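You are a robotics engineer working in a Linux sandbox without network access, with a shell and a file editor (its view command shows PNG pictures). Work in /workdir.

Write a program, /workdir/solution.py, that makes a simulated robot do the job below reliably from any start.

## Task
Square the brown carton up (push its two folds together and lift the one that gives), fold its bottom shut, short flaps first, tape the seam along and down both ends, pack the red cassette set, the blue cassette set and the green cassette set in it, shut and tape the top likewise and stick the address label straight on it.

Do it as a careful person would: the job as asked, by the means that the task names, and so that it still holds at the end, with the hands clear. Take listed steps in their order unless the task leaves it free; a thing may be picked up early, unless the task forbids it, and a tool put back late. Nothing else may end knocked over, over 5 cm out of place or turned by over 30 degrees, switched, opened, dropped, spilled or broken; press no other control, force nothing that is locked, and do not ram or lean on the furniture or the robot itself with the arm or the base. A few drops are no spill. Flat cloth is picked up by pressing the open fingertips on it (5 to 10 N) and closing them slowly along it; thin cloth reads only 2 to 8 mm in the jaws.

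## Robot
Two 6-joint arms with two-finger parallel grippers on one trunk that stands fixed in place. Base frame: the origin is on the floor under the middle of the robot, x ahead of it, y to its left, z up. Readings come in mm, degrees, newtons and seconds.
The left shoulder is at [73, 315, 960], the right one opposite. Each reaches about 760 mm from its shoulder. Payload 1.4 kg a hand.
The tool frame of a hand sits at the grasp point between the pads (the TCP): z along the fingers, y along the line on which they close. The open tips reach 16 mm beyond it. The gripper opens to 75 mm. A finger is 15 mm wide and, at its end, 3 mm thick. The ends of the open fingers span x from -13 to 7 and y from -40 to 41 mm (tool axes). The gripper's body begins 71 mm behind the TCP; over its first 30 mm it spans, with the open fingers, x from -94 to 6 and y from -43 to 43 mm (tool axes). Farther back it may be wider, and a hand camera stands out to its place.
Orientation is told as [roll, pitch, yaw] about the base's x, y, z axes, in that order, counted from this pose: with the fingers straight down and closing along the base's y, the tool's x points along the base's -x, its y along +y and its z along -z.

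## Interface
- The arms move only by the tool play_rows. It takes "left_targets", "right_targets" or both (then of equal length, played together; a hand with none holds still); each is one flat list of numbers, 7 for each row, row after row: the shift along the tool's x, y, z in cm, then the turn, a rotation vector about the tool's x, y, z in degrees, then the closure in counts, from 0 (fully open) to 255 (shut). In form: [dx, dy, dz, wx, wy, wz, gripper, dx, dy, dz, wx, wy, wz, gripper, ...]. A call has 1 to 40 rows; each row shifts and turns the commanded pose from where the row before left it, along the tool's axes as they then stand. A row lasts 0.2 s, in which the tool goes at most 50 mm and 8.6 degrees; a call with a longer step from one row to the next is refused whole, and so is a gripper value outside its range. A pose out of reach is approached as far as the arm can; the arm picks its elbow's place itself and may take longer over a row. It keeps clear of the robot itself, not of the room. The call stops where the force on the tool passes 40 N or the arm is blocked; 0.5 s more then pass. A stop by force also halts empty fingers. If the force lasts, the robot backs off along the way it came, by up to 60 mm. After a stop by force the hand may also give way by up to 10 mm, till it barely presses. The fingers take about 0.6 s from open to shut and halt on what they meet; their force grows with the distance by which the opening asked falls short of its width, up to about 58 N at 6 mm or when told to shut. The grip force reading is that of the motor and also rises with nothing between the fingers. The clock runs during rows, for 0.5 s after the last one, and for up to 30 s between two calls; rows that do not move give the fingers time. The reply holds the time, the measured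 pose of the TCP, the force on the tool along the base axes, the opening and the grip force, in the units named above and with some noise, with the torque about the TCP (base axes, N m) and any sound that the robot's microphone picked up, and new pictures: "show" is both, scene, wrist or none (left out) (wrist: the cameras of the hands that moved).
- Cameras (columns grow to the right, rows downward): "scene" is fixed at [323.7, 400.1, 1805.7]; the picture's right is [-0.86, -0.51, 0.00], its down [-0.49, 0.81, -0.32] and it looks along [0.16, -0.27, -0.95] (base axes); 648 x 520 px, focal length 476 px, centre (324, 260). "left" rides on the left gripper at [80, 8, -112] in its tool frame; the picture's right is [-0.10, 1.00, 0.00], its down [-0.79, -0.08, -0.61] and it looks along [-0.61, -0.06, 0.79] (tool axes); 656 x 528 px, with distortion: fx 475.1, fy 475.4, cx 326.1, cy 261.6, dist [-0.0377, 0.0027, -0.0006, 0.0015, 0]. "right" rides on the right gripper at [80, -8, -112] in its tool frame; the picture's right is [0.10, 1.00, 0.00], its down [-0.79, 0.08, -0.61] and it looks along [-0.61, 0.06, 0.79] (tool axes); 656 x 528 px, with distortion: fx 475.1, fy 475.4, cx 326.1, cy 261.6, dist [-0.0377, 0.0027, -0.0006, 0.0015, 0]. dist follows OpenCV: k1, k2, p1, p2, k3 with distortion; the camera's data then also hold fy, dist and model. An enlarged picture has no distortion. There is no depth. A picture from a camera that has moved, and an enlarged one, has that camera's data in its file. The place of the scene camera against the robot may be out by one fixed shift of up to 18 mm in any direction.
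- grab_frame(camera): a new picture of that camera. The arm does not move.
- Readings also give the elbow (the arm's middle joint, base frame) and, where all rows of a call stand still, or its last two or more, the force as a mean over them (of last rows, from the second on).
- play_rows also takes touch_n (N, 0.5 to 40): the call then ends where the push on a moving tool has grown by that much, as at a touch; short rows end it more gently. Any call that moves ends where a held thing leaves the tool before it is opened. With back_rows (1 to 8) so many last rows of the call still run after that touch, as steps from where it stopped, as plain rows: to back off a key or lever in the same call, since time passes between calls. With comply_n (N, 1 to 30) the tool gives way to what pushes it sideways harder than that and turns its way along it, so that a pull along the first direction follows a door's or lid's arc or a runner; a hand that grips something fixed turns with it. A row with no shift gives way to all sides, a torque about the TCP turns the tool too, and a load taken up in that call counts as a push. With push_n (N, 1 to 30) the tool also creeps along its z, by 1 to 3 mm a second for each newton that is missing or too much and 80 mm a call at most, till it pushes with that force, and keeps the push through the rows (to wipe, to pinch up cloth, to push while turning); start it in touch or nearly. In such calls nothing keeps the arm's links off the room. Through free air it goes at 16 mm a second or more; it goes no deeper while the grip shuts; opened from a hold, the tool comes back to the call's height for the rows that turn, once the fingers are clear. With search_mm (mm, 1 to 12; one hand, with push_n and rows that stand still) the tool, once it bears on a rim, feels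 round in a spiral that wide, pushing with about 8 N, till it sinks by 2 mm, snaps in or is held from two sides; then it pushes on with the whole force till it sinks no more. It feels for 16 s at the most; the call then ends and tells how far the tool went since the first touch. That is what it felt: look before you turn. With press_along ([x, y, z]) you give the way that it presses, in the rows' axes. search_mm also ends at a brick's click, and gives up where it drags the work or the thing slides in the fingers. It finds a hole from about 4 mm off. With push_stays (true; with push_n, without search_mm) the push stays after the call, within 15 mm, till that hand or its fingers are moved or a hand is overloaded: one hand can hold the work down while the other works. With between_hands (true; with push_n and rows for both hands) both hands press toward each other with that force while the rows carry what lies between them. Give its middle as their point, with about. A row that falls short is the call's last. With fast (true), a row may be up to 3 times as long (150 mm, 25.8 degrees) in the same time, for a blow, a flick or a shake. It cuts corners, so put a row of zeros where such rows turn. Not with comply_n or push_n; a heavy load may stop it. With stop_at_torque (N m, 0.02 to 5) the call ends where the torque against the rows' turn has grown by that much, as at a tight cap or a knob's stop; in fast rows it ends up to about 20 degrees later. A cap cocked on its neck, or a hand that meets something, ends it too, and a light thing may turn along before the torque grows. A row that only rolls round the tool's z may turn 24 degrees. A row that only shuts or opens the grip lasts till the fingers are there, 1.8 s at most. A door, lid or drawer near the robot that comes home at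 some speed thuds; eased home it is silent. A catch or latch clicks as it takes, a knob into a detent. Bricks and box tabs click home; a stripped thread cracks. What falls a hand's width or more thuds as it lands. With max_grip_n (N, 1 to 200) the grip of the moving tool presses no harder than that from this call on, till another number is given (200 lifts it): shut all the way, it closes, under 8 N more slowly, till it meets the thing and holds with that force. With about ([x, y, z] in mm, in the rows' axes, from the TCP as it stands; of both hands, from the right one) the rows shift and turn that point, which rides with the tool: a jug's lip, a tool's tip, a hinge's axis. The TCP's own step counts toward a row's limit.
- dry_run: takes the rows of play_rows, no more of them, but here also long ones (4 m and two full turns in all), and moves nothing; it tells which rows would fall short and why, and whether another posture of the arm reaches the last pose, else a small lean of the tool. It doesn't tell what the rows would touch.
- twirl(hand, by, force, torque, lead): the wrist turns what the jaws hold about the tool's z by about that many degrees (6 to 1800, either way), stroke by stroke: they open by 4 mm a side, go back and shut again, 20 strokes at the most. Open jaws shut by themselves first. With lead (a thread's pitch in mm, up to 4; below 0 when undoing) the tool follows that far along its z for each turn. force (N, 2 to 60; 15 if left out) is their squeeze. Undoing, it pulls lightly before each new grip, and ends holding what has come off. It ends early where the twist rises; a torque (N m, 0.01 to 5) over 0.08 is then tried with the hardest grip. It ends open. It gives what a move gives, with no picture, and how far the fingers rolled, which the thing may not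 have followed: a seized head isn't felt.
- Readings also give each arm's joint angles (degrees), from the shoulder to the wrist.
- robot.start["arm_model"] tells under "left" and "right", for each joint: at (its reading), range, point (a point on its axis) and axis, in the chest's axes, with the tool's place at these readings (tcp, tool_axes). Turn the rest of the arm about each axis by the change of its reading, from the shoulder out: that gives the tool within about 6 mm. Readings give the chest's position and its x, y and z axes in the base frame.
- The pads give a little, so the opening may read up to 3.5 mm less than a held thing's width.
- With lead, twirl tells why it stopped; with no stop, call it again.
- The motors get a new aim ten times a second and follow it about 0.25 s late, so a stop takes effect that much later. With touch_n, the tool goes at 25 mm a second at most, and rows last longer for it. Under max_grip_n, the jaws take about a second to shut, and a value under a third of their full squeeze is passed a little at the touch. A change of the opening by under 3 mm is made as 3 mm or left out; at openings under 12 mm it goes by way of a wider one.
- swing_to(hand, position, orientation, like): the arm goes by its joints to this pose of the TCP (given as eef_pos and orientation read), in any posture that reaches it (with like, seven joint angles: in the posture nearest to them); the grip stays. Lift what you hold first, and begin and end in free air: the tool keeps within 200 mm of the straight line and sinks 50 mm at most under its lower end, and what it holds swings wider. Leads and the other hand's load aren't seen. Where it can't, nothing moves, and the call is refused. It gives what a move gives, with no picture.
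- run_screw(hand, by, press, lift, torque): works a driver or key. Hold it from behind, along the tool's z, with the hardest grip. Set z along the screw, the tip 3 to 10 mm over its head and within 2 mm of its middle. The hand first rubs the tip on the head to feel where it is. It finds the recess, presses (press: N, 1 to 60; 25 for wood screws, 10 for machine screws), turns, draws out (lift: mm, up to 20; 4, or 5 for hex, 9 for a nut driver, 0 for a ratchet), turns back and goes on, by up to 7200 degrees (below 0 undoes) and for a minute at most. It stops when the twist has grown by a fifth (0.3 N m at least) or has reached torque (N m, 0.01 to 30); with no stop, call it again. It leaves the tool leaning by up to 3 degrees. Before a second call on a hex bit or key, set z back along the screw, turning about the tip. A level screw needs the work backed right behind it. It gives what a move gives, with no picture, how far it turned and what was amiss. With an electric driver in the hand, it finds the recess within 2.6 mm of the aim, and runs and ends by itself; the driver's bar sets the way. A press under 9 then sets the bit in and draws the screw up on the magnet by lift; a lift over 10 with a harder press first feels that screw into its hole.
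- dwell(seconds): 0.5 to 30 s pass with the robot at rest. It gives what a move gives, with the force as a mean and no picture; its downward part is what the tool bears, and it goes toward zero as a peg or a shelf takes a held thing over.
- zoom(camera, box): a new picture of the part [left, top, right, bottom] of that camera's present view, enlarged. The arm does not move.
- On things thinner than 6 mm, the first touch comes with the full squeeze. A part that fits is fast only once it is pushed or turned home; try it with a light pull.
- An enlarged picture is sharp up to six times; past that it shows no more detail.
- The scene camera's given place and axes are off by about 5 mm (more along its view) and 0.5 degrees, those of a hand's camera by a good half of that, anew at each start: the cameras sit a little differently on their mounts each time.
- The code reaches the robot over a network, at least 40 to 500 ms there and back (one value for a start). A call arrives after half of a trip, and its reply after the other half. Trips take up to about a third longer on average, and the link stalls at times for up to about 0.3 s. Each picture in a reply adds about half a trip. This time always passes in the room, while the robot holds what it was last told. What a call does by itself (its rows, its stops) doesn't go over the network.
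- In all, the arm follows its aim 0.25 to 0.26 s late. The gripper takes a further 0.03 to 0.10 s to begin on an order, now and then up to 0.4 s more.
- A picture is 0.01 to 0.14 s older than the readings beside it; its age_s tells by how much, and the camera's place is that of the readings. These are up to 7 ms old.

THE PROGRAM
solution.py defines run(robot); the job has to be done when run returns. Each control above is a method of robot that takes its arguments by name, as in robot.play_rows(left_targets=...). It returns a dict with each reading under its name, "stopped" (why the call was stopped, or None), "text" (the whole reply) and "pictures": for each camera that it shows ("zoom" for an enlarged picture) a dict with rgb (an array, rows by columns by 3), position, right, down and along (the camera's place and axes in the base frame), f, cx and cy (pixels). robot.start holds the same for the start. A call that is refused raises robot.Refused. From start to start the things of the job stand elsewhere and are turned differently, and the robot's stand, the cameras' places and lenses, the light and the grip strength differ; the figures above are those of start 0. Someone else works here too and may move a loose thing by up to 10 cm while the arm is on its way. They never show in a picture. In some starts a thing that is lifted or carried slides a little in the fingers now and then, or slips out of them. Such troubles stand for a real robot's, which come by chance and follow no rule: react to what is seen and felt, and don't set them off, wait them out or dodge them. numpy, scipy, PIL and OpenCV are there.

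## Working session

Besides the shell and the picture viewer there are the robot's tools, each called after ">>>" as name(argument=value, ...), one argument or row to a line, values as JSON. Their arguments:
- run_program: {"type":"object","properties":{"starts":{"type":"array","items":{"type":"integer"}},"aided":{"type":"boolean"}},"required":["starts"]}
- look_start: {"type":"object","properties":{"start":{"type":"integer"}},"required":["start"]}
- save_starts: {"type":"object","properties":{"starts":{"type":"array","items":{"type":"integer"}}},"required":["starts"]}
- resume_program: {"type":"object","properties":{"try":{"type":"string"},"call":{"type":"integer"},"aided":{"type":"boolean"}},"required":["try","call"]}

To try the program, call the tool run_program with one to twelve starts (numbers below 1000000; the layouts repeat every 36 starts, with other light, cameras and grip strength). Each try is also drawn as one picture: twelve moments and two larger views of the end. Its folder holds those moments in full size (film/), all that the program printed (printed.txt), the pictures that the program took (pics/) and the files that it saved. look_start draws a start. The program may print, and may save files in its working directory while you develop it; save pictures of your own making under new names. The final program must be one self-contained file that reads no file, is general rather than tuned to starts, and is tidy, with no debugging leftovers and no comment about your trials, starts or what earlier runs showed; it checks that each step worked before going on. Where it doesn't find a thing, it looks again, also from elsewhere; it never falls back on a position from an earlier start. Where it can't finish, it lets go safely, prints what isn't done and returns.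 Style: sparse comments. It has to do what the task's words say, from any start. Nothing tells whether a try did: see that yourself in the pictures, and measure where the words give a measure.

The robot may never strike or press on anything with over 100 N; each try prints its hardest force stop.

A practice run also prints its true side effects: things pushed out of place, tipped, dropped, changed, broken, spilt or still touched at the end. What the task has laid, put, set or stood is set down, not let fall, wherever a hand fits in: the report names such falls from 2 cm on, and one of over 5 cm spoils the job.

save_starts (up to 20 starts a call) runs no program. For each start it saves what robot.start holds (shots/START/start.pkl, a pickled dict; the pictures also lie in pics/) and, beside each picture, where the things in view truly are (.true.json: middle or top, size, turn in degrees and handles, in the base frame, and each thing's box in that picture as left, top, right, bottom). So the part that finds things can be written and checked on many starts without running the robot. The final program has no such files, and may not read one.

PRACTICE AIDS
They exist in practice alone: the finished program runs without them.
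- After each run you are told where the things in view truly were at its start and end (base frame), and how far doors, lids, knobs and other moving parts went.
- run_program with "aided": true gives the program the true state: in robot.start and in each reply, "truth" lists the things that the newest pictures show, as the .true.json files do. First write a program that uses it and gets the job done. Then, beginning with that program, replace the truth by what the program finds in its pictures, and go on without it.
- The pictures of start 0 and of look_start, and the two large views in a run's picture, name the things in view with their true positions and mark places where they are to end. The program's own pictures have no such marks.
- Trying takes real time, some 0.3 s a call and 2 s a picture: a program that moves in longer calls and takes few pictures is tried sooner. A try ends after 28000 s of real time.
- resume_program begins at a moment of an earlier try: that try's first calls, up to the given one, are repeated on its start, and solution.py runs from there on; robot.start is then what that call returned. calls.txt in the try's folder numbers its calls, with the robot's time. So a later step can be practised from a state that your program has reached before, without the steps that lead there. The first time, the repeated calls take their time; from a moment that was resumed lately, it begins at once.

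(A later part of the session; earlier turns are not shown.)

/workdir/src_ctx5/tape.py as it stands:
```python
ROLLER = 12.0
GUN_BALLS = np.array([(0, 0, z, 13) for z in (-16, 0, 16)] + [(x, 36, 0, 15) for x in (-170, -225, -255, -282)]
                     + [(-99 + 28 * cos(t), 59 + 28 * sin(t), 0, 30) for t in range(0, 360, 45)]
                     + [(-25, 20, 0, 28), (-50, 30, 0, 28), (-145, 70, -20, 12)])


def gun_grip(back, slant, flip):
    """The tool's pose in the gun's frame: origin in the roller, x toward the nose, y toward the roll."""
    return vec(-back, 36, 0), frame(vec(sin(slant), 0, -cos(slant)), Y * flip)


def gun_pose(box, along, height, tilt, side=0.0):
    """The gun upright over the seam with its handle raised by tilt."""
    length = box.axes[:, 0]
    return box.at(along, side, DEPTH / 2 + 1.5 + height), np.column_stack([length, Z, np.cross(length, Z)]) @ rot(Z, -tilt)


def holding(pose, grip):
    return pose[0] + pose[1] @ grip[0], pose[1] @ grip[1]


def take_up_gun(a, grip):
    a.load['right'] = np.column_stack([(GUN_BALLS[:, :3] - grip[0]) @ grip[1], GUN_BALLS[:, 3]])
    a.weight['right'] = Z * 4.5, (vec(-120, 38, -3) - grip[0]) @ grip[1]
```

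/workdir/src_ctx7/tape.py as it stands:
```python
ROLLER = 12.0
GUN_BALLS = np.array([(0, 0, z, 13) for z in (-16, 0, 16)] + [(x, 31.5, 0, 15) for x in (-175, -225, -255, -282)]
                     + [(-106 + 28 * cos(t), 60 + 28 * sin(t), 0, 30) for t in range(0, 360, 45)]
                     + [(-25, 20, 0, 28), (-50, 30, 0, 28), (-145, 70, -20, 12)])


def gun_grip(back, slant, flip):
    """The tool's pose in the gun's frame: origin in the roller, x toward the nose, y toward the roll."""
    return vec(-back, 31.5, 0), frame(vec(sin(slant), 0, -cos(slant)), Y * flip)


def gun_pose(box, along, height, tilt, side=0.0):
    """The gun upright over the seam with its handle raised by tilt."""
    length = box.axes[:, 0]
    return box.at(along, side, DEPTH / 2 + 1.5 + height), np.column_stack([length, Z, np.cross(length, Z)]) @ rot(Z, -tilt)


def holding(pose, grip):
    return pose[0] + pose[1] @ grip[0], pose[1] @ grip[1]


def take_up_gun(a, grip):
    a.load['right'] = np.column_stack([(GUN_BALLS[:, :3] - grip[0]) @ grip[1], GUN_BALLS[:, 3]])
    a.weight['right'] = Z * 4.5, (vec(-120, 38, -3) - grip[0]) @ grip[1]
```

```bash
cd /workdir && cat src/box.py src/bench.py src/main.py src/turn.py src/dbg.py
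```

```text
LENGTH, WIDTH, DEPTH, FLAP = 200.0, 140.0, 96.0, 72.0
SHORT, LONG = [(0, 1), (0, -1)], [(1, 1), (1, -1)]
FLAPS = SHORT + LONG
CASSETTE = vec(112, 37, 72)


class Carton:
    """The carton: its middle, its axes (along its length, across it, out of the end being worked on),
    the angle between its walls and the angles by which the flaps of that end and of the other are folded in."""

    def __init__(self, middle, axes, shear=90.0, folds=(0, 0, 0, 0), under=(0, 0, 0, 0)):
        self.middle, self.shear = np.array(middle, float), shear
        self.axes = rot(Z, axes) if np.isscalar(axes) else axes
        self.folds, self.under = np.array(folds, float), np.array(under, float)

    def but(self, **changes):
        return Carton(**{**vars(self), **changes})

    def at(self, *local):
        return self.middle + self.axes @ vec(*local)

    def wall(self, flap):
        """The middle of a wall (axis, sign) and its outward normal."""
        (axis, sign), c, s = flap, cos(self.shear), sin(self.shear)
        out = self.axes @ (Y if axis else vec(s, -c, 0)) * sign
        return self.at(*(vec(c, s, 0) * WIDTH if axis else X * LENGTH) * sign / 2) + 2 * out, out

    def flap_axes(self, flap, angle, end=1):
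        """Outward, along the crease and toward the free edge, for a flap folded in by angle."""
        out, up = self.wall(flap)[1], self.axes[:, 2] * end
        crease = np.cross(up, out)
        return rot(crease, -np.asarray(angle, float)) @ np.column_stack([out, crease, up])

    def on_flap(self, flap, angle, radius, along=0.0, off=0.0, end=1):
        hinge = self.wall(flap)[0] + self.axes[:, 2] * (44, 48)[flap[0]] * end
        local = np.stack(np.broadcast_arrays(off, along, radius), -1)[..., None]
        return hinge + (self.flap_axes(flap, angle, end) @ local)[..., 0]

    def flap(self, flap, angle=None, end=1):
        angle = (self.folds if end > 0 else self.under)[FLAPS.index(flap)] if angle is None else angle
        middle = self.on_flap(flap, angle, FLAP / 2, end=end)
        return Block(middle[..., None, :] if np.ndim(angle) else middle, self.flap_axes(flap, angle, end), (3, (134, 196)[flap[0]], FLAP))

    def walls(self):
        return [Block(self.wall(f)[0], self.flap_axes(f, 0), ((3, WIDTH, 88), (3, LENGTH, DEPTH))[f[0]]) for f in FLAPS]

    def plates(self):
        return self.walls() + [self.flap(f, end=end) for end in (1, -1) for f in FLAPS]

    def body(self, flaps=True):
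        """A block round the carton, with or without the flaps of the end being worked on."""
        above, below = (FLAP * max(cos(f.min()), 0.03) for f in (self.folds if flaps else vec(90), self.under))
        size = LENGTH + 8 + WIDTH * abs(cos(self.shear)), WIDTH * sin(self.shear) + 8, DEPTH + above + below
        return Block(self.at(0, 0, (above - below) / 2), self.axes, size)


def lying(x, y, yaw, shear=2.0, lift=0.0):
    """The carton on its front wall, whose middle is at (x, y), with its bottom as the end being worked on."""
    u = heading(yaw)
    middle = vec(x, y, TABLE + lift + 3.7 + WIDTH / 2 * sin(shear)) + u * WIDTH / 2 * cos(shear)
    return Carton(middle, np.column_stack([u, Z, np.cross(u, Z)]), shear)


def cassette(x, y, yaw, lift=0.0):
    return Block((x, y, TABLE + lift + CASSETTE[2] / 2), yaw, CASSETTE)
ORDER = ('red', 'blue', 'green')
SIGHTS = ((0, 50, 430), (25, 68, 520), (-25, 38, 480), (0, 78, 600))


class Bench:
    """The robot and what it knows of the things on the table."""

    def __init__(self, robot):
        self.a = Arms(robot)
        self.e = Eyes(self.a)
        self.things = {}
        self.table = self.box = self.gun = self.label = self.spot = self.packing_spot = None

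    def blocks(self, *without):
        return [TABLE_TOP] + [block for name, block in self.things.items() if name not in without]

    def solids(self, *without):
        """What may stand between a camera and a thing."""
        return [Block(b.middle, b.axes, b.size * 0.85) for b in self.blocks(*without)[1:]]

    def set_box(self, box):
        self.box, self.things['carton'] = box, box.body()

    def set_gun(self, pose):
        self.gun, self.things['gun'] = pose, Block((*pose[:2], TABLE + 29), pose[2], (310, 128, 58))

    def set_label(self, pose):
        middle = vec(*pose[:2], TABLE + 38) + 14 * heading(pose[2] + 90)
        self.label, self.things['feeder'] = pose, Block(middle, pose[2], (122, 144, 76))

    def views(self, target, sides=SIDES, sight=SIGHTS[0], size=420.0):
        turn, dip, distance = sight
        for side in sides:
            self.e.aim(side, target, self.blocks(), bearing(target - FOOT[side]) + (10 + turn) * SIGN[side], dip, distance)
        return [self.e.hand(side) for side in sides] + [self.e.scene(target, size)]

    def search(self, name, find, target, sides=SIDES):
        """Looks toward the target from one place after another until find makes the thing out."""
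        for turn, sight in enumerate(SIGHTS):
            found = find(self.views(target, sides, sight, 420 + 150 * turn))
            if found is not None:
                return found
        raise Trouble(f'the {name} is not to be seen')

    def find_box(self, views, loose):
        """The opened carton; loose tells how far its place, its turn, its shear and its flaps may be out."""
        box, body, others = self.box, self.things['carton'], self.solids('carton')
        model = lambda k: box.but(middle=vec(*k[:2], box.middle[2]), axes=rot(Z, k[2]) @ box.axes, shear=k[3], folds=k[4:])
        fitted = lambda places: best_fit(lambda k: model(k).plates(), [(*p, box.shear, *box.folds) for p in places],
                                         np.repeat(loose, (2, 1, 1, 4)), views, 'card', others, 10, least=0.62)
        values = fitted([(*box.middle[:2], 0)])
        if values is None:
            level, top = np.flatnonzero(np.abs(body.axes[2]) < 0.5), 2 * (body.middle[2] - TABLE)
            places = locate([(plan_of(views, 'card', share * top, others), body.size[level]) for share in (0.1, 0.4, 0.7)], count=2)
            values = fitted([(*(p + box.middle - body.middle)[:2], wrap(p[2] - bearing(body.axes[:, level[0]]), 180)) for p in places])
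        return None if values is None else model(values)

    def see_box(self, loose=(6, 3, 0.5, 3), sides=SIDES):
        self.set_box(self.search('carton', lambda views: self.find_box(views, loose), self.box.middle, sides))
        spy(self, 'seen')
        return self.box

    def take_stock(self):
        views, marks = self.e.survey()
        self.table, self.things['leaflet'] = find_table(views), find_leaflet(marks)
        behind, room = self.solids(), Block((600, 0, TABLE), 0, (1200, 2400, 190))

        def found(name, find):
            for x, y in ((350, 300), (350, -300), (550, 450), (550, -450), (450, 0), (450, 0)):
                pose = find()
                if pose is not None:
                    return pose
                side = 'left' if y >= 0 else 'right'
                views.append(self.e.look(side, vec(x, y, TABLE), self.blocks() + [room], 0, 75, 560))
            raise Trouble(f'the {name} is not to be seen')

        flat = found('carton', lambda: find_flat(views, behind))
        self.set_gun(found('tape gun', lambda: find_gun(views, behind)))
        sets = [found(f'{c} cassette set', lambda: find_cassette(views, c, behind, self.blocks())) for c in ORDER]
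        self.e.shift(-Z * np.mean([flat[3], np.median(sets, 0)[3] - 1]), views)
        self.set_box(lying(*flat[:3]))
        self.set_label(found('label', lambda: find_label(views, self.table, behind)))
        self.things.update({c: cassette(*pose[:3]) for c, pose in zip(ORDER, sets)})
def work_spot(b, height, under):
    """Where the standing carton is best folded and taped."""
    a, blocks = b.a, b.blocks('carton', *ORDER)
    places = sorted(itertools.product(range(400, 561, 20), range(-120, 161, 20), range(-60, -14, 5)),
                    key=lambda p: norm(vec(p[0] - 485, p[1] + 50, (p[2] + 40) * 4)))
    best = -np.inf, None
    for x, y, yaw in places:
        box = Carton((x, y, TABLE + height), yaw, under=[under] * 4)
        rim = outline(Block((x, y, TABLE + 30), yaw, box.body().size))
        score = min(inside(b.table, rim).min() - 10, gap(rim, blocks[1:]) - 45, 8)
        for plan, bonus in ((taping_plan, 0), (straddle_plan, 1), (pressing_plan, 1), (first_plan, 2)):
            score = min(score, plan(a, box, blocks)[0] + bonus) if score > best[0] else score
        best = max(best, (score, box), key=lambda option: option[0])
        if score >= 8:
            break
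    note('spot', best[0], best[1].middle, bearing(best[1].axes[:, 0]))
    return best[1]


def choose_spots(b):
    b.spot, b.packing_spot = work_spot(b, 119, 0), work_spot(b, 50, 90)


STEPS = [('find the things', Bench.take_stock), ('find room to work', choose_spots), ('make room', make_room), ('open the carton', open_carton), ('stand it up', stand_up),
         ('square it', square), ('fold the bottom shut', shut), ('tape the bottom', tape)]
def lowest(box):
    """How far the carton's middle lies over its lowest point."""
    body = box.body()
    return np.abs(body.axes[2]) @ body.size / 2 + (box.middle - body.middle)[2] - 1


def carrying_plan(a, box, goal, pitch, blocks):
    """Open hands on both long walls: they raise the carton's near side by pitch and set it down at goal (x, y, yaw of its width)."""
    across, t = box.axes[:, 1], np.linspace(0, 1, 25)
    on = np.clip(1.3 * t - 0.15, 0, 1)
    turns = rot(Z, wrap(goal[2] - bearing(across)) * on) @ rot(across, pitch * on)
    middles = box.middle + np.outer(on, vec(*goal[:2], 0) - box.middle)
    middles[:, 2] = TABLE + vec(*(lowest(box.but(axes=R @ box.axes)) for R in turns)) + np.minimum(16, 110 * np.minimum(t, 1 - t))
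    ahead, plans = np.cross(across, Z), {}
    lean, rise, flip = np.array(list(itertools.product(range(35, 66, 5), range(-20, 91, 10), (1, -1))), float).T[..., None]
    for side in SIDES:
        inward = across * SIGN[side]
        fingers = inward * sin(lean) + cos(lean) * (ahead * sin(rise) - Z * cos(rise))
        grips = np.array([frame(z, y) for z, y in zip(fingers, flip * (ahead * cos(rise) + Z * sin(rise)))])
        Rs = turns @ grips[:, None]
        ps = middles - turns @ inward * (WIDTH / 2 + 7) - Rs @ TIP
        slab = Block(middles[::4, None], turns[::4] @ box.axes, (LENGTH + 8, WIDTH + 8, 250))
        plans[side] = a.score(side, ps[:, ::4], Rs[:, ::4], 50, blocks, [slab], other=False), ps, Rs
    return *a.pair(plans, (50, 50)), turns, box.but(middle=middles[-1], axes=turns[-1] @ box.axes)
np.set_printoptions(precision=1,suppress=True,linewidth=200)
import pickle,copy,time,traceback
_log=open('log.txt','w')
def fmt(x):
    if isinstance(x,(float,np.floating)): return '%.1f'%x
    if isinstance(x,np.ndarray): return np.array2string(x,precision=2 if np.abs(x).max(initial=0)<1.01 else 1,suppress_small=True).replace('\n','')
    if isinstance(x,(list,tuple)): return '('+' '.join(map(fmt,x))+')'
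    if isinstance(x,dict): return ' '.join(f'{k}={fmt(v)}' for k,v in x.items())
    return str(x)
def note(*a): print(*map(fmt,a),file=_log,flush=True)
FAKE=False; _B=[None]; _T=[None]
class Tap:
    def __init__(s,r,n=0): s.r,s.n,s.truth,s.last=r,n,[],None; _T[0]=s
    def __getattr__(s,n):
        f=getattr(s.r,n)
        if n in('start','Refused'): return f
        def g(**k):
            s.n+=1; r=f(**k)
            if r.get('pictures'): s.truth=r.get('truth',[])
            h=[l for l in r.get('text','').split('\n') if l.startswith('heard')]
            if h: note('   call',s.n,*h)
            return r
        return g
def ang(T):
    d={t['name'].replace('brown carton ',''):t['now'] for t in T if 'now' in t}
    w=[v if k[0] in 'lr' else 180-v for k,v in d.items() if 'wall' in k]
    f=' '.join(k[0].upper()+k.split()[1][0]+':%d'%round(v) for k,v in sorted(d.items(),key=lambda kv:kv[0].split()[1]+kv[0]) if 'flap' in k and abs(v)>=1)
    c={t['name'][13:]:t for t in T if t['name'].startswith('brown carton')}
    mid=[np.add(c[p]['centre'],c[q]['centre'])/2 for p,q in(('','back wall'),('left wall','right wall')) if p in c and q in c]
    return 'W',w[0] if w else None,f,mid[:1] or [t['centre'] for k,t in c.items() if k==''],[(t['yaw'],t['tilt']) for k,t in c.items() if k=='']
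def spy(b,tag=''):
    a=b.a
    if FAKE: return
    if tag=='seen': note('  seen',b.box.middle,bearing(b.box.axes[:,0]),b.box.shear,b.box.folds,'|',*ang(_T[0].truth)); return
    if SPY: a.robot.zoom(camera='scene',box=_box(b,b.box.middle,520))
    note('  #%d'%_T[0].n,tag,*(ang(_T[0].truth) if SPY else ()),*[(s[0],a.lag(s).round().astype(int).tolist(),a.force(s).round().astype(int).tolist(),a.opening(s)) for s in SIDES])
def gspy(b,grip,tag=''):
    if FAKE: return
    a=b.a; p,R=a.pose('right'); G=R@grip[1].T; p=p-G@grip[0]; box=b.box; loc=lambda p,m,A:((p-m)@A-vec(0,0,49.5)).round().astype(int).tolist(); out=[]
    if SPY:
        a.robot.zoom(camera='scene',box=_box(b,(box.middle+p)/2,600)); t=thing('red tape gun'); W=ang(_T[0].truth)
        if t and W[3] and W[4]:
            d=t[0]['tilt']-np.degrees(np.arccos(G[2,2])); GT=rot(np.cross(Z,G[:,2]),d)@G; yaw=bearing(box.axes[:,0]); yaw+=wrap(W[4][0][0]-yaw,180)
            out=['true',loc(np.array(t[0]['centre'])+GT@ROLLER,W[3][0],rot(Z,yaw)),'dtilt',d,W[2],W[3][0],W[4][0][0]]
    note('  #%d'%_T[0].n,tag,'roller',loc(p,box.middle,box.axes),*out,'F',(a.force('right')@box.axes).round(),(a.force('left')@box.axes).round(),a.opening('right'))
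def _box(b,middle,size):
    w=b.e.whole; full=vec(*w.rgb.shape[1::-1]); half=full/2*np.clip(size*w.K[0,0]/norm(middle-w.p)/full[1],1/6,.99); c=np.clip(w.project(middle),half,full-half)
    return [int(v) for v in(*(c-half),*(c+half))]
def thing(name): return [t for t in _T[0].truth if t['name']==name]
_view0=Eyes.view
def _view(self,source,picture):
    v=_view0(self,source,picture); v.truth=_T[0].truth; v.t=self.a.reply['time']; v.n=_T[0].n; v.cal=dict(FOOT),dict(ZERO),copy.deepcopy(self.error),dict(self.white)
    if not FAKE:
        with open('views.pkl','ab') as f: pickle.dump({k:(cv2.imencode('.jpg',x,[1,97])[1] if k=='rgb' else x) for k,x in vars(v).items() if k not in('masks','free')},f)
    return v
Eyes.view=_view
def enc(x):
    if isinstance(x,(Block,Carton,View)): return ('@',type(x).__name__,{k:v for k,v in vars(x).items() if k not in('masks','free','truth','cal')})
    if isinstance(x,dict): return {k:enc(v) for k,v in x.items()}
    return x
def dec(x):
    if isinstance(x,tuple) and len(x)==3 and isinstance(x[0],str) and x[0]=='@':
        o=object.__new__(globals()[x[1]]); vars(o).update(x[2]); return o
    if isinstance(x,dict): return {k:dec(v) for k,v in x.items()}
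    return x
def save(b,name):
    if FAKE: return
    st=dict(b={k:v for k,v in vars(b).items() if k not in('a','e')},a={k:v for k,v in vars(b.a).items() if k not in('robot','reply')},
            e={k:v for k,v in vars(b.e).items() if k not in('a','robot')},FOOT=dict(FOOT),ZERO=dict(ZERO),reply={k:v for k,v in b.a.reply.items() if k!='pictures'},call=_T[0].n)
    pickle.dump(enc(st),open(f'ck_{name}.pkl','wb')); note('== checkpoint',name,'call',_T[0].n,'t',b.a.reply['time'],'cpu',time.process_time())
def resumed(robot,path):
    st=dec(pickle.load(open(path,'rb'))); FOOT.update(st['FOOT']); ZERO.update(st['ZERO'])
    if FAKE: robot.put(st['reply'])
    b=object.__new__(Bench); b.a=object.__new__(Arms); b.e=object.__new__(Eyes)
    vars(b).update(st['b']); vars(b.a).update(st['a']); vars(b.e).update(st['e'])
    b.a.robot=b.e.robot=Tap(robot,st['call']); b.a.reply=st['reply']; b.e.a=b.a; b.e.place(b.e.whole)
    return b
def run(robot):
    b=_B[0]=resumed(robot,FROM) if FROM else Bench(Tap(robot))
    try:
        for i,(name,step) in enumerate(STEPS):
            if FIRST_STEP<=i<=LAST_STEP:
                note('>>',i,name); step(b); save(b,i)
        if 'extra' in globals(): extra(b); save(b,'x')
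    except Exception:
        note(traceback.format_exc()[-900:])
        if FAKE: raise
```

```bash
cd /workdir && cat src/tape.py src/erect.py
```

```text
ROLLER = vec(141, -51.5, 0)
GUN_BALLS = np.array([(0, 0, z, 13) for z in (-16, 0, 16)] + [(x, 31.5, 0, 15) for x in (-175, -225, -255, -282)]
                     + [(-106 + 28 * cos(t), 60 + 28 * sin(t), 0, 30) for t in range(0, 360, 45)]
                     + [(-25, 20, 0, 28), (-50, 30, 0, 28), (-145, 70, -20, 12)])
# The tool's pose in the gun's frame, which has its origin in the roller, x toward the nose and y toward the roll.
GUN_GRIP = vec(-178, 31.5, 0), frame(vec(sin(18), 0, -cos(18)), -Y)
GUN_WEIGHT, GUN_MIDDLE, GUN_SAG = 4.5, vec(-120, 38, -3), 0.0
# The roller's way: along the carton, over its top, the handle's tilt, and the push along the carton and up.
DOWN_FAR = [(135, 35, 80, 0, 0), (130, -60, 80, 0, 0)]
UP_FAR = [(116, -60, 80, -5, 0), (116, -40, 80, -5, 1.3), (116, -20, 80, -5, 1.3), (116, -4, 80, -5, 1.3)]
OVER_FAR = [(120, -2, 80, 0, 0), (118, 19, 78, 0, 0), (98, 19, 75, 0, 0), (98, 12, 75, 0, -6), (72, 12, 72, -1.5, -6)]
ALONG = [(x, 12, tilt, -1.5, -6) for x, tilt in ((50, 62), (20, 55), (-10, 50), (-40, 45), (-70, 38), (-100, 35))]
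OVER_NEAR = [(-104, 16, 35, 0, 0), (-126, 15, 35, 0, 0), (-126, -17, 32, 0, 0)]
DOWN_NEAR = [(-116, -17, 32, 5, 0), (-116, -38, 30, 5, -1.3), (-116, -58, 30, 5, -1.3)]
CUT = [(-120, -60, 30, 0, 0), (-120, -60, 50, 0, 0), (-140, -30, 50, 0, 0), (-140, 70, 55, 0, 0)]


def gun_pose(box, along, height, tilt):
    """The gun upright over the seam with its handle raised by tilt."""
    length = box.axes[:, 0]
    return box.at(along, 0, DEPTH / 2 + 1.5 + height), np.column_stack([length, Z, np.cross(length, Z)]) @ rot(Z, -tilt)


def holding(pose, grip):
    return pose[0] + pose[1] @ grip[0], pose[1] @ grip[1]


def gun_load(grip):
    return np.column_stack([(GUN_BALLS[:, :3] - grip[0]) @ grip[1], GUN_BALLS[:, 3]])


def gun_way(box, grip, way):
    return map(np.array, zip(*(holding(gun_pose(box, *k[:3]), grip) for k in way)))


def taping_plan(a, box, blocks):
    ps, Rs = gun_way(box, GUN_GRIP, DOWN_FAR + OVER_FAR[3:] + ALONG[1::2] + OVER_NEAR[2:] + DOWN_NEAR[2:] + CUT[1:])
    return a.score('right', ps[None], Rs[None], 22, blocks, [box.body(False)], False, gun_load(GUN_GRIP))


def gun_on_table(b):
    return vec(*b.gun[:2], TABLE + 29) + rot(Z, b.gun[2]) @ ROLLER, rot(Z, b.gun[2])


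def gun_again(b, views):
    """Where the gun lies now, first sought where it lay."""
    others = b.solids('gun')
    pose = best_fit(lambda k: gun_parts(*k)[:1], [b.gun], (4, 4, 2), views, 'red', [*others, gun_parts(*b.gun)[1]], 4, least=0.6)
    return find_gun(views, others) if pose is None else pose


def carry_gun(a, grip):
    a.hold('right', gun_load(grip), GUN_WEIGHT, (GUN_MIDDLE - grip[0]) @ grip[1])


def take_gun(b):
    """Lifts the gun by its handle; returns the tool's pose in the gun's frame."""
    a = b.a
    for _ in range(5):
        old, (p, R) = b.gun, holding(gun_on_table(b), GUN_GRIP)
        a.closure['right'] = counts(60)
        a.reach('right', p + Z * 75, R, b.blocks())
        pose = gun_again(b, [b.e.hand('right'), b.e.scene(p, 450)])
        note('gun', old, pose)
        b.set_gun(b.search('tape gun', lambda views: gun_again(b, views), p, ['right']) if pose is None else pose)
        if pose is None or norm(b.gun - old) > 12:
            continue
        p, R = holding(gun_on_table(b), GUN_GRIP)
        a.move('right', p + Z * 45, R)
        a.move('right', p, speed=12)
        a.settle('right', p, np.zeros(3), 1.5)
        if 17 < a.grip('right', 0, max_grip_n=200) < 28:
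            grip = GUN_GRIP[0], rot(Y, -GUN_SAG) @ GUN_GRIP[1]
            carry_gun(a, grip)
            if not (a.shift('right', Z * 30, speed=8) or a.shift('right', Z * 90, speed=15) or a.opening('right') < 15):
                del b.things['gun']
                return grip
            a.hold('right', None)
        a.grip('right', 60)
        a.move('right', p + Z * 75, R)
    raise Trouble('the tape gun could not be gripped')


def put_gun_back(b, grip):
    a, (p, R) = b.a, holding(gun_on_table(b), grip)
    a.reach('right', p + Z * 50, R, b.blocks())
    a.move('right', p + Z * 8, speed=12)
    a.shift('right', -Z * 6, speed=3)
    a.hold('right', None)
    a.play({'right': [(p - Z, R)] * 2})
    a.grip('right', 56)
    a.shift('right', Z * 80)
    b.set_gun(b.gun)


class Roller:
    """Leads the gun's roller over the carton; slip is where it truly is less where it reads, in the carton's axes."""

    def __init__(self, b, grip):
        self.b, self.grip, self.slip, self.at = b, grip, np.zeros(3), -grip[0] @ grip[1]

    def pose(self, along, height, tilt, push, lift):
        box = self.b.box
        p, R = holding(gun_pose(box, along, height, tilt), self.grip)
        return braced('right', p - box.axes @ self.slip, R, box.axes[:, 0] * push + Z * lift, self.at)

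    def miss(self, along, height, *_):
        """What the roller lacks of that place, in the carton's axes."""
        box = self.b.box
        return (gun_pose(box, along, height, 0)[0] - self.b.a.point('right', self.at)) @ box.axes - self.slip

    def follow(self, way):
        """Returns how many lengths of tape were heard to come off the roll."""
        a, stops = self.b.a, [self.b.a.aim['right']] + [self.pose(*k) for k in way]
        a.play({'right': [pose for ends in zip(stops, stops[1:]) for pose in glide(*ends, 8, 4, self.at)]})
        gspy(self.b, self.grip, way[-1]); note('      slip', self.slip, 'miss', self.miss(*way[-1]), a.heard)
        return a.heard.count('rip')

    def press(self, place, axis):
        """Presses on a face, which shows where the roller is along that axis."""
        rips = self.follow([place])
        self.slip[axis] += np.clip(self.miss(*place)[axis], -14, 14)
        return rips + self.follow([place])

    def line_up(self, place):
        """Lines the roller up with the seam, by the camera of the hand that holds the flaps."""
        b, sides = self.b, np.arange(-60, 60.1, 0.5)
        view, box = b.e.hand('left'), b.box
        turns, spans = np.arange(-8, 8.1, 0.5), np.arange(-20, 96, 2.0)
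        lines = box.at(0, 0, DEPTH / 2 + 1.5) + (rot(Z, turns) @ box.axes[:, 0])[:, None] * spans[:, None]
        strips = lines[:, None] + np.outer(sides, box.axes[:, 1])[:, None]
        light, free = (vec(*(view.sample(image, strip) for strip in strips)) for image in (view.tones()[..., 1], view.free))
        dips = ((ndimage.median_filter(light, (1, 31, 1)) - light) * ndimage.minimum_filter1d(free, 15, 1)).mean(-1)
        turn, side = np.unravel_index(np.argmax(ndimage.uniform_filter1d(dips, 5)), dips.shape)
        note('seam', turns[turn], sides[side], dips.max())
        if dips.max() > 0.12:
            b.set_box(box.but(middle=box.at(0, sides[side], 0), axes=rot(Z, turns[turn]) @ box.axes))
        box, roller = b.box, b.a.point('right', self.at)
        lines = (roller - box.axes[:, 0] * 12 + np.outer(np.arange(-4, 16), Z))[:, None] + np.outer(sides, box.axes[:, 1])
        tape = view.sample(view.mask('tape'), lines).mean(0)
        match = np.convolve(tape, np.r_[[-1] * 16, [1] * 100, [-1] * 16] / 100, 'same')
        note('roller', sides[np.argmax(match)], match.max())
        if match.max() > 0.4:
            self.slip[1] = sides[np.argmax(match)]

    def tape_wall(self, clear, way):
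        """Rolls over a wall; if no tape comes, again a little to either side."""
        for side in (0, 7, -14):
            self.slip[1] += side
            self.follow(clear)
            if self.press(way[0], 0) + self.follow(way[1:]):
                return True
            self.follow([(clear[-1][0], *way[-1][1:3], 0, 0)])
            clear = clear[-1:]
        self.slip[1] += 7
        return False


def hold_shut(b):
    """Presses both long flaps flat with the open left hand."""
    a, box = b.a, b.box
    length, across = box.axes.T[:2]
    side = 0.5 * FLAP * (sin(box.folds[3]) - sin(box.folds[2]))
    heights, widths = vec(135, 105, 90, 75, 64, 56, 51, 50), vec(75, 75, 75, 70, 62, 54, 48, 48)
    tips = np.array([box.at(-20, side * share, h) for share, h in zip(np.clip((heights - 60) / 45, 0, 1), heights)])
    leans = np.array([frame(length * sin(t) - Z * cos(t), across) for t in (35, 45)])
    score, _, axes = best_path(tip_plan(a, 'left', tips, leans, b.blocks('carton'), [box.body(False)], 75, other=True))
    note('hold', score, axes[0].T @ box.axes)
    path = tip_path('left', tips, np.outer((0, 0, 3, 7, 10, 11, 12, 12), -Z), axes)
    a.closure['left'] = 0
    a.travel('left', *path[0], parts(b))
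    a.play({'left': [(*pose, counts(width)) for pose, width in zip(path, widths) for _ in range(2)]})
    b.set_box(box.but(folds=(90, 90, 90, 90)))


def pressing_plan(a, box, blocks, grip=GUN_GRIP):
    """The shut left hand bears on the top beside the seam, clear of the gun's way."""
    way = OVER_FAR[-1:] + ALONG[::2] + ALONG[-1:] + DOWN_NEAR[-1:] + CUT[1::2]
    right = arm_balls('right', inverse('right', *gun_way(box, grip, way))[0], 22, gun_load(grip))
    leans = hands(bearing(-box.axes[:, 1]) + vec(0, 15, 30, 45, 60), (25, 40, 55), range(-180, 1, 45))
    options = []
    for along in (-20, 20):
        score, ps, Rs = tip_plan(a, 'left', np.array([box.at(along, 57, h) for h in (95, 50)]), leans, blocks, [box.body(False)])
        apart = gap_between(arm_balls('left', inverse('left', ps[:, 1:], Rs[:, 1:])[0], 0), right).min(-1)
        options.append(best_path((np.minimum(np.minimum(score, apart / 2 - 2), 9) - 2 * Rs[:, 0, 2, 2] - 1, ps, Rs)))
    return max(options, key=lambda option: option[0])


def press_top(b, grip):
    a = b.a
    score, ps, Rs = pressing_plan(a, b.box, b.blocks('carton'), grip)
    note('press', score, (ps[1] - b.box.middle) @ b.box.axes, Rs[0].T @ b.box.axes)
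    a.closure['left'] = 255
    a.travel('left', ps[0], Rs[0], b.blocks())
    a.move('left', ps[1] + Z * 8, speed=12)
    a.move('left', *braced('left', ps[1], Rs[1], -Z * 13), speed=4)


def lay_strip(b, grip):
    """Lays one strip up the far wall, along the seam and down the near wall; returns whether all of it was heard."""
    a, roller = b.a, Roller(b, grip)
    a.reach('right', *roller.pose(*DOWN_FAR[0]), parts(b))
    a.level('right')
    hold_shut(b)
    spy(b, 'held')
    note('tips', (a.point('left') - b.box.middle) @ b.box.axes)
    if a.point('left')[2] > b.box.middle[2] + DEPTH / 2 + 12 and not FAKE:
        raise Trouble('the flaps do not lie flat')
    roller.line_up(DOWN_FAR[0])
    whole = roller.tape_wall(DOWN_FAR, UP_FAR)
    if not whole: raise Trouble('far wall')
    roller.follow(OVER_FAR[:3])
    rips = roller.press(OVER_FAR[3], 2) + roller.follow(OVER_FAR[4:])
    a.shift('left', Z * 22, speed=5)
    a.shift('left', Z * 50 - b.box.axes[:, 0] * 30)
    press_top(b, grip)
    spy(b, 'pressed')
    rips += roller.follow(ALONG[:-1])
    roller.slip[2] += np.clip(roller.miss(*ALONG[-2])[2], -10, 10)
    edge = ALONG[-1][0] + roller.miss(*ALONG[-2])[0]
    rips += roller.follow([(edge, *ALONG[-1][1:])])
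    whole &= roller.tape_wall(OVER_NEAR, DOWN_NEAR)
    for k in CUT:
        roller.follow([k])
    a.shift('left', Z * 25, speed=6)
    a.shift('left', Z * 50)
    a.park('left', b.blocks())
    return whole and rips >= 6


def tape(b):
    grip = take_gun(b)
    note('strip', lay_strip(b, grip))
    put_gun_back(b, grip)
    b.see_box((8, 5, 1, 4))
def approach(ps, Rs, backs=(60, 30, 0)):
    """The poses by which the hand comes in along its fingers to the first pose of each path."""
    return ps[:, :1] - np.outer(backs, (1, 1, 1)) * Rs[:, :1, :, 2], repeated(Rs[:, 0], len(backs))


def best_path(plan):
    return [x[np.argmax(plan[0])] for x in plan]


def standing_plan(a, box, spot, blocks):
    """Score, path and hand for pinching the lying carton's upper bottom flap, turning it up and taking it over spot."""
    flap, t, options = (1, 1), np.linspace(0, 1, 25), []
    pitch, on = np.minimum(90, 144 * t), np.clip(1.5 * t - 0.4, 0, 1)
    middles = box.middle + np.outer(on, spot.middle - box.middle)
    middles[:, 2] = TABLE + 74 * cos(pitch) + 120 * sin(pitch) + np.minimum(25, 100 * t)
    along, lean, roll = np.array(list(itertools.product((-50, -25, 0, 25, 50), range(-50, 51, 10), (90, -90))), float).T
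    for side, bend in itertools.product(SIDES, (25, 35)):
        swing = wrap(bearing(spot.axes[:, 0]) - bearing(box.axes[:, 0]) + 90 + 90 * SIGN[side])
        track = [box.but(middle=m, axes=R) for m, R in zip(middles, rot(Z, swing * on) @ rot(box.axes[:, 0], -pitch) @ box.axes)]
        bends = np.minimum(0, pitch - bend)
        ps = np.stack([c.on_flap(flap, angle, 44, along) for c, angle in zip(track, bends)], 1)
        Rs = np.array([c.flap_axes(flap, angle) for c, angle in zip(track, bends)]) @ (rot(X, 180 + lean) @ rot(Z, roll))[:, None]
        score = np.minimum(a.score(side, ps[:, ::3], Rs[:, ::3], 10, blocks, other=False),
                           a.score(side, *approach(ps, Rs), 75, blocks + [box.flap(f) for f in FLAPS if f != flap], other=False) + 3)
        options.append((*best_path((np.minimum(score, 10) - np.abs(along) / 25 - bend / 10 + 2.5, ps, Rs)), side))
    return max(options, key=lambda option: option[0])


def stand_up(b):
    """Stands the tube on its top flaps at the work spot."""
    a, box = b.a, b.box
    score, ps, Rs, side = standing_plan(a, box, b.spot, b.blocks('carton'))
    note('stand', score, side, ps[0], Rs[0][:, 2])
    a.park(OTHER[side], b.blocks())
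    a.closure[side] = 0
    a.travel(side, ps[0] - Rs[0][:, 2] * 70, Rs[0], b.blocks())
    a.move(side, ps[0], Rs[0], speed=15)
    a.grip(side, 0, max_grip_n=30)
    spy(b, 'pinched')
    a.play({side: [pose for i in range(len(ps) - 1) for pose in glide((ps[i], Rs[i]), (ps[i + 1], Rs[i + 1]))]})
    spy(b, 'turned')
    a.shift(side, -Z * 6, speed=3)
    a.feel(side, -Z, 30)
    spy(b, 'lowered')
    a.grip(side, 40)
    a.shift(side, -Rs[-1][:, 2] * 60)
    b.set_box(b.spot.but(shear=box.shear - 4))
    b.see_box((12, 6, 7, 6))


def squaring_plan(a, box, goal, far, blocks):
    """Both hands on the long flaps: they take the tube to the goal and shear it to far and back to square."""
    track = [box] + [box.but(middle=p, axes=R) for p, R in glide((box.middle, box.axes), (goal.middle, goal.axes), 15, 4)]
    if far:
        track += [track[-1].but(shear=angle) for angle in (*np.linspace(box.shear, far, 13)[1:], *[far] * 12, *np.linspace(far, 90, 11))]
    along, lean, roll = np.array(list(itertools.product((-50, -25, 0, 25, 50), range(-50, 51, 10), (90, -90))), float).T
    plans = {}
    for side, flap in zip(SIDES, LONG):
        bends = np.r_[box.folds[FLAPS.index(flap)], np.zeros(len(track) - 1)]
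        ps = np.stack([c.on_flap(flap, angle, 46, along) for c, angle in zip(track, bends)], 1)
        Rs = np.array([c.flap_axes(flap, angle) for c, angle in zip(track, bends)]) @ (rot(X, 180 + lean) @ rot(Z, roll))[:, None]
        score = np.minimum(a.score(side, ps[:, ::3], Rs[:, ::3], 10, blocks, other=False),
                           a.score(side, *approach(ps, Rs), 40, blocks + [box.flap(f) for f in SHORT], other=False))
        Rs = Rs[:, [0, *range(len(track)), -1]]
        ps = np.hstack([ps[:, :1] - 60 * Rs[:, :1, :, 2], ps, ps[:, -1:] - 60 * Rs[:, -1:, :, 2]])
        plans[side] = score - np.abs(along) / 50, ps, Rs
    return a.pair(plans, (36, 36), 40)


def square(b):
    """Works the standing tube's creases until it stays square, at the work spot."""
    a, over = b.a, {1: 140.0, -1: 46.0}
    for _ in range(5):
        box = b.box
        way = 1 if box.shear < 90 else -1
        off = abs(box.shear - 90) > 4.5
        if not off and at_spot(b):
            return
        score, plans = squaring_plan(a, box, b.spot, over[way] if off else None, b.blocks('carton'))
        note('square', score, box.shear, over[way])
        a.closure = dict.fromkeys(SIDES, counts(40))
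        a.travel_both({s: (ps[0], Rs[0]) for s, (ps, Rs) in plans.items()}, parts(b))
        a.play({s: glide(a.aim[s], (ps[1], Rs[1]), 15) + [(ps[1], Rs[1], 255)] for s, (ps, Rs) in plans.items()}, max_grip_n=30)
        spy(b, 'pinched')
        a.play({s: list(zip(ps, Rs))[1:-1] for s, (ps, Rs) in plans.items()})
        spy(b, 'sheared')
        a.play({s: [(ps[-2], Rs[-2], counts(36))] + glide(a.aim[s], (ps[-1], Rs[-1]), 15) for s, (ps, Rs) in plans.items()})
        b.set_box(b.spot.but(shear=90 if off else box.shear))
        over[way] += off * np.clip(90 - b.see_box((6, 4, 6, 4)).shear, -10, 10)
    if abs(b.box.shear - 90) > 8:
        raise Trouble('the carton does not stay square')


def at_spot(b):
    return norm((b.box.middle - b.spot.middle)[:2]) < 14 and b.box.axes[:, 0] @ b.spot.axes[:, 0] > cos(6)
```

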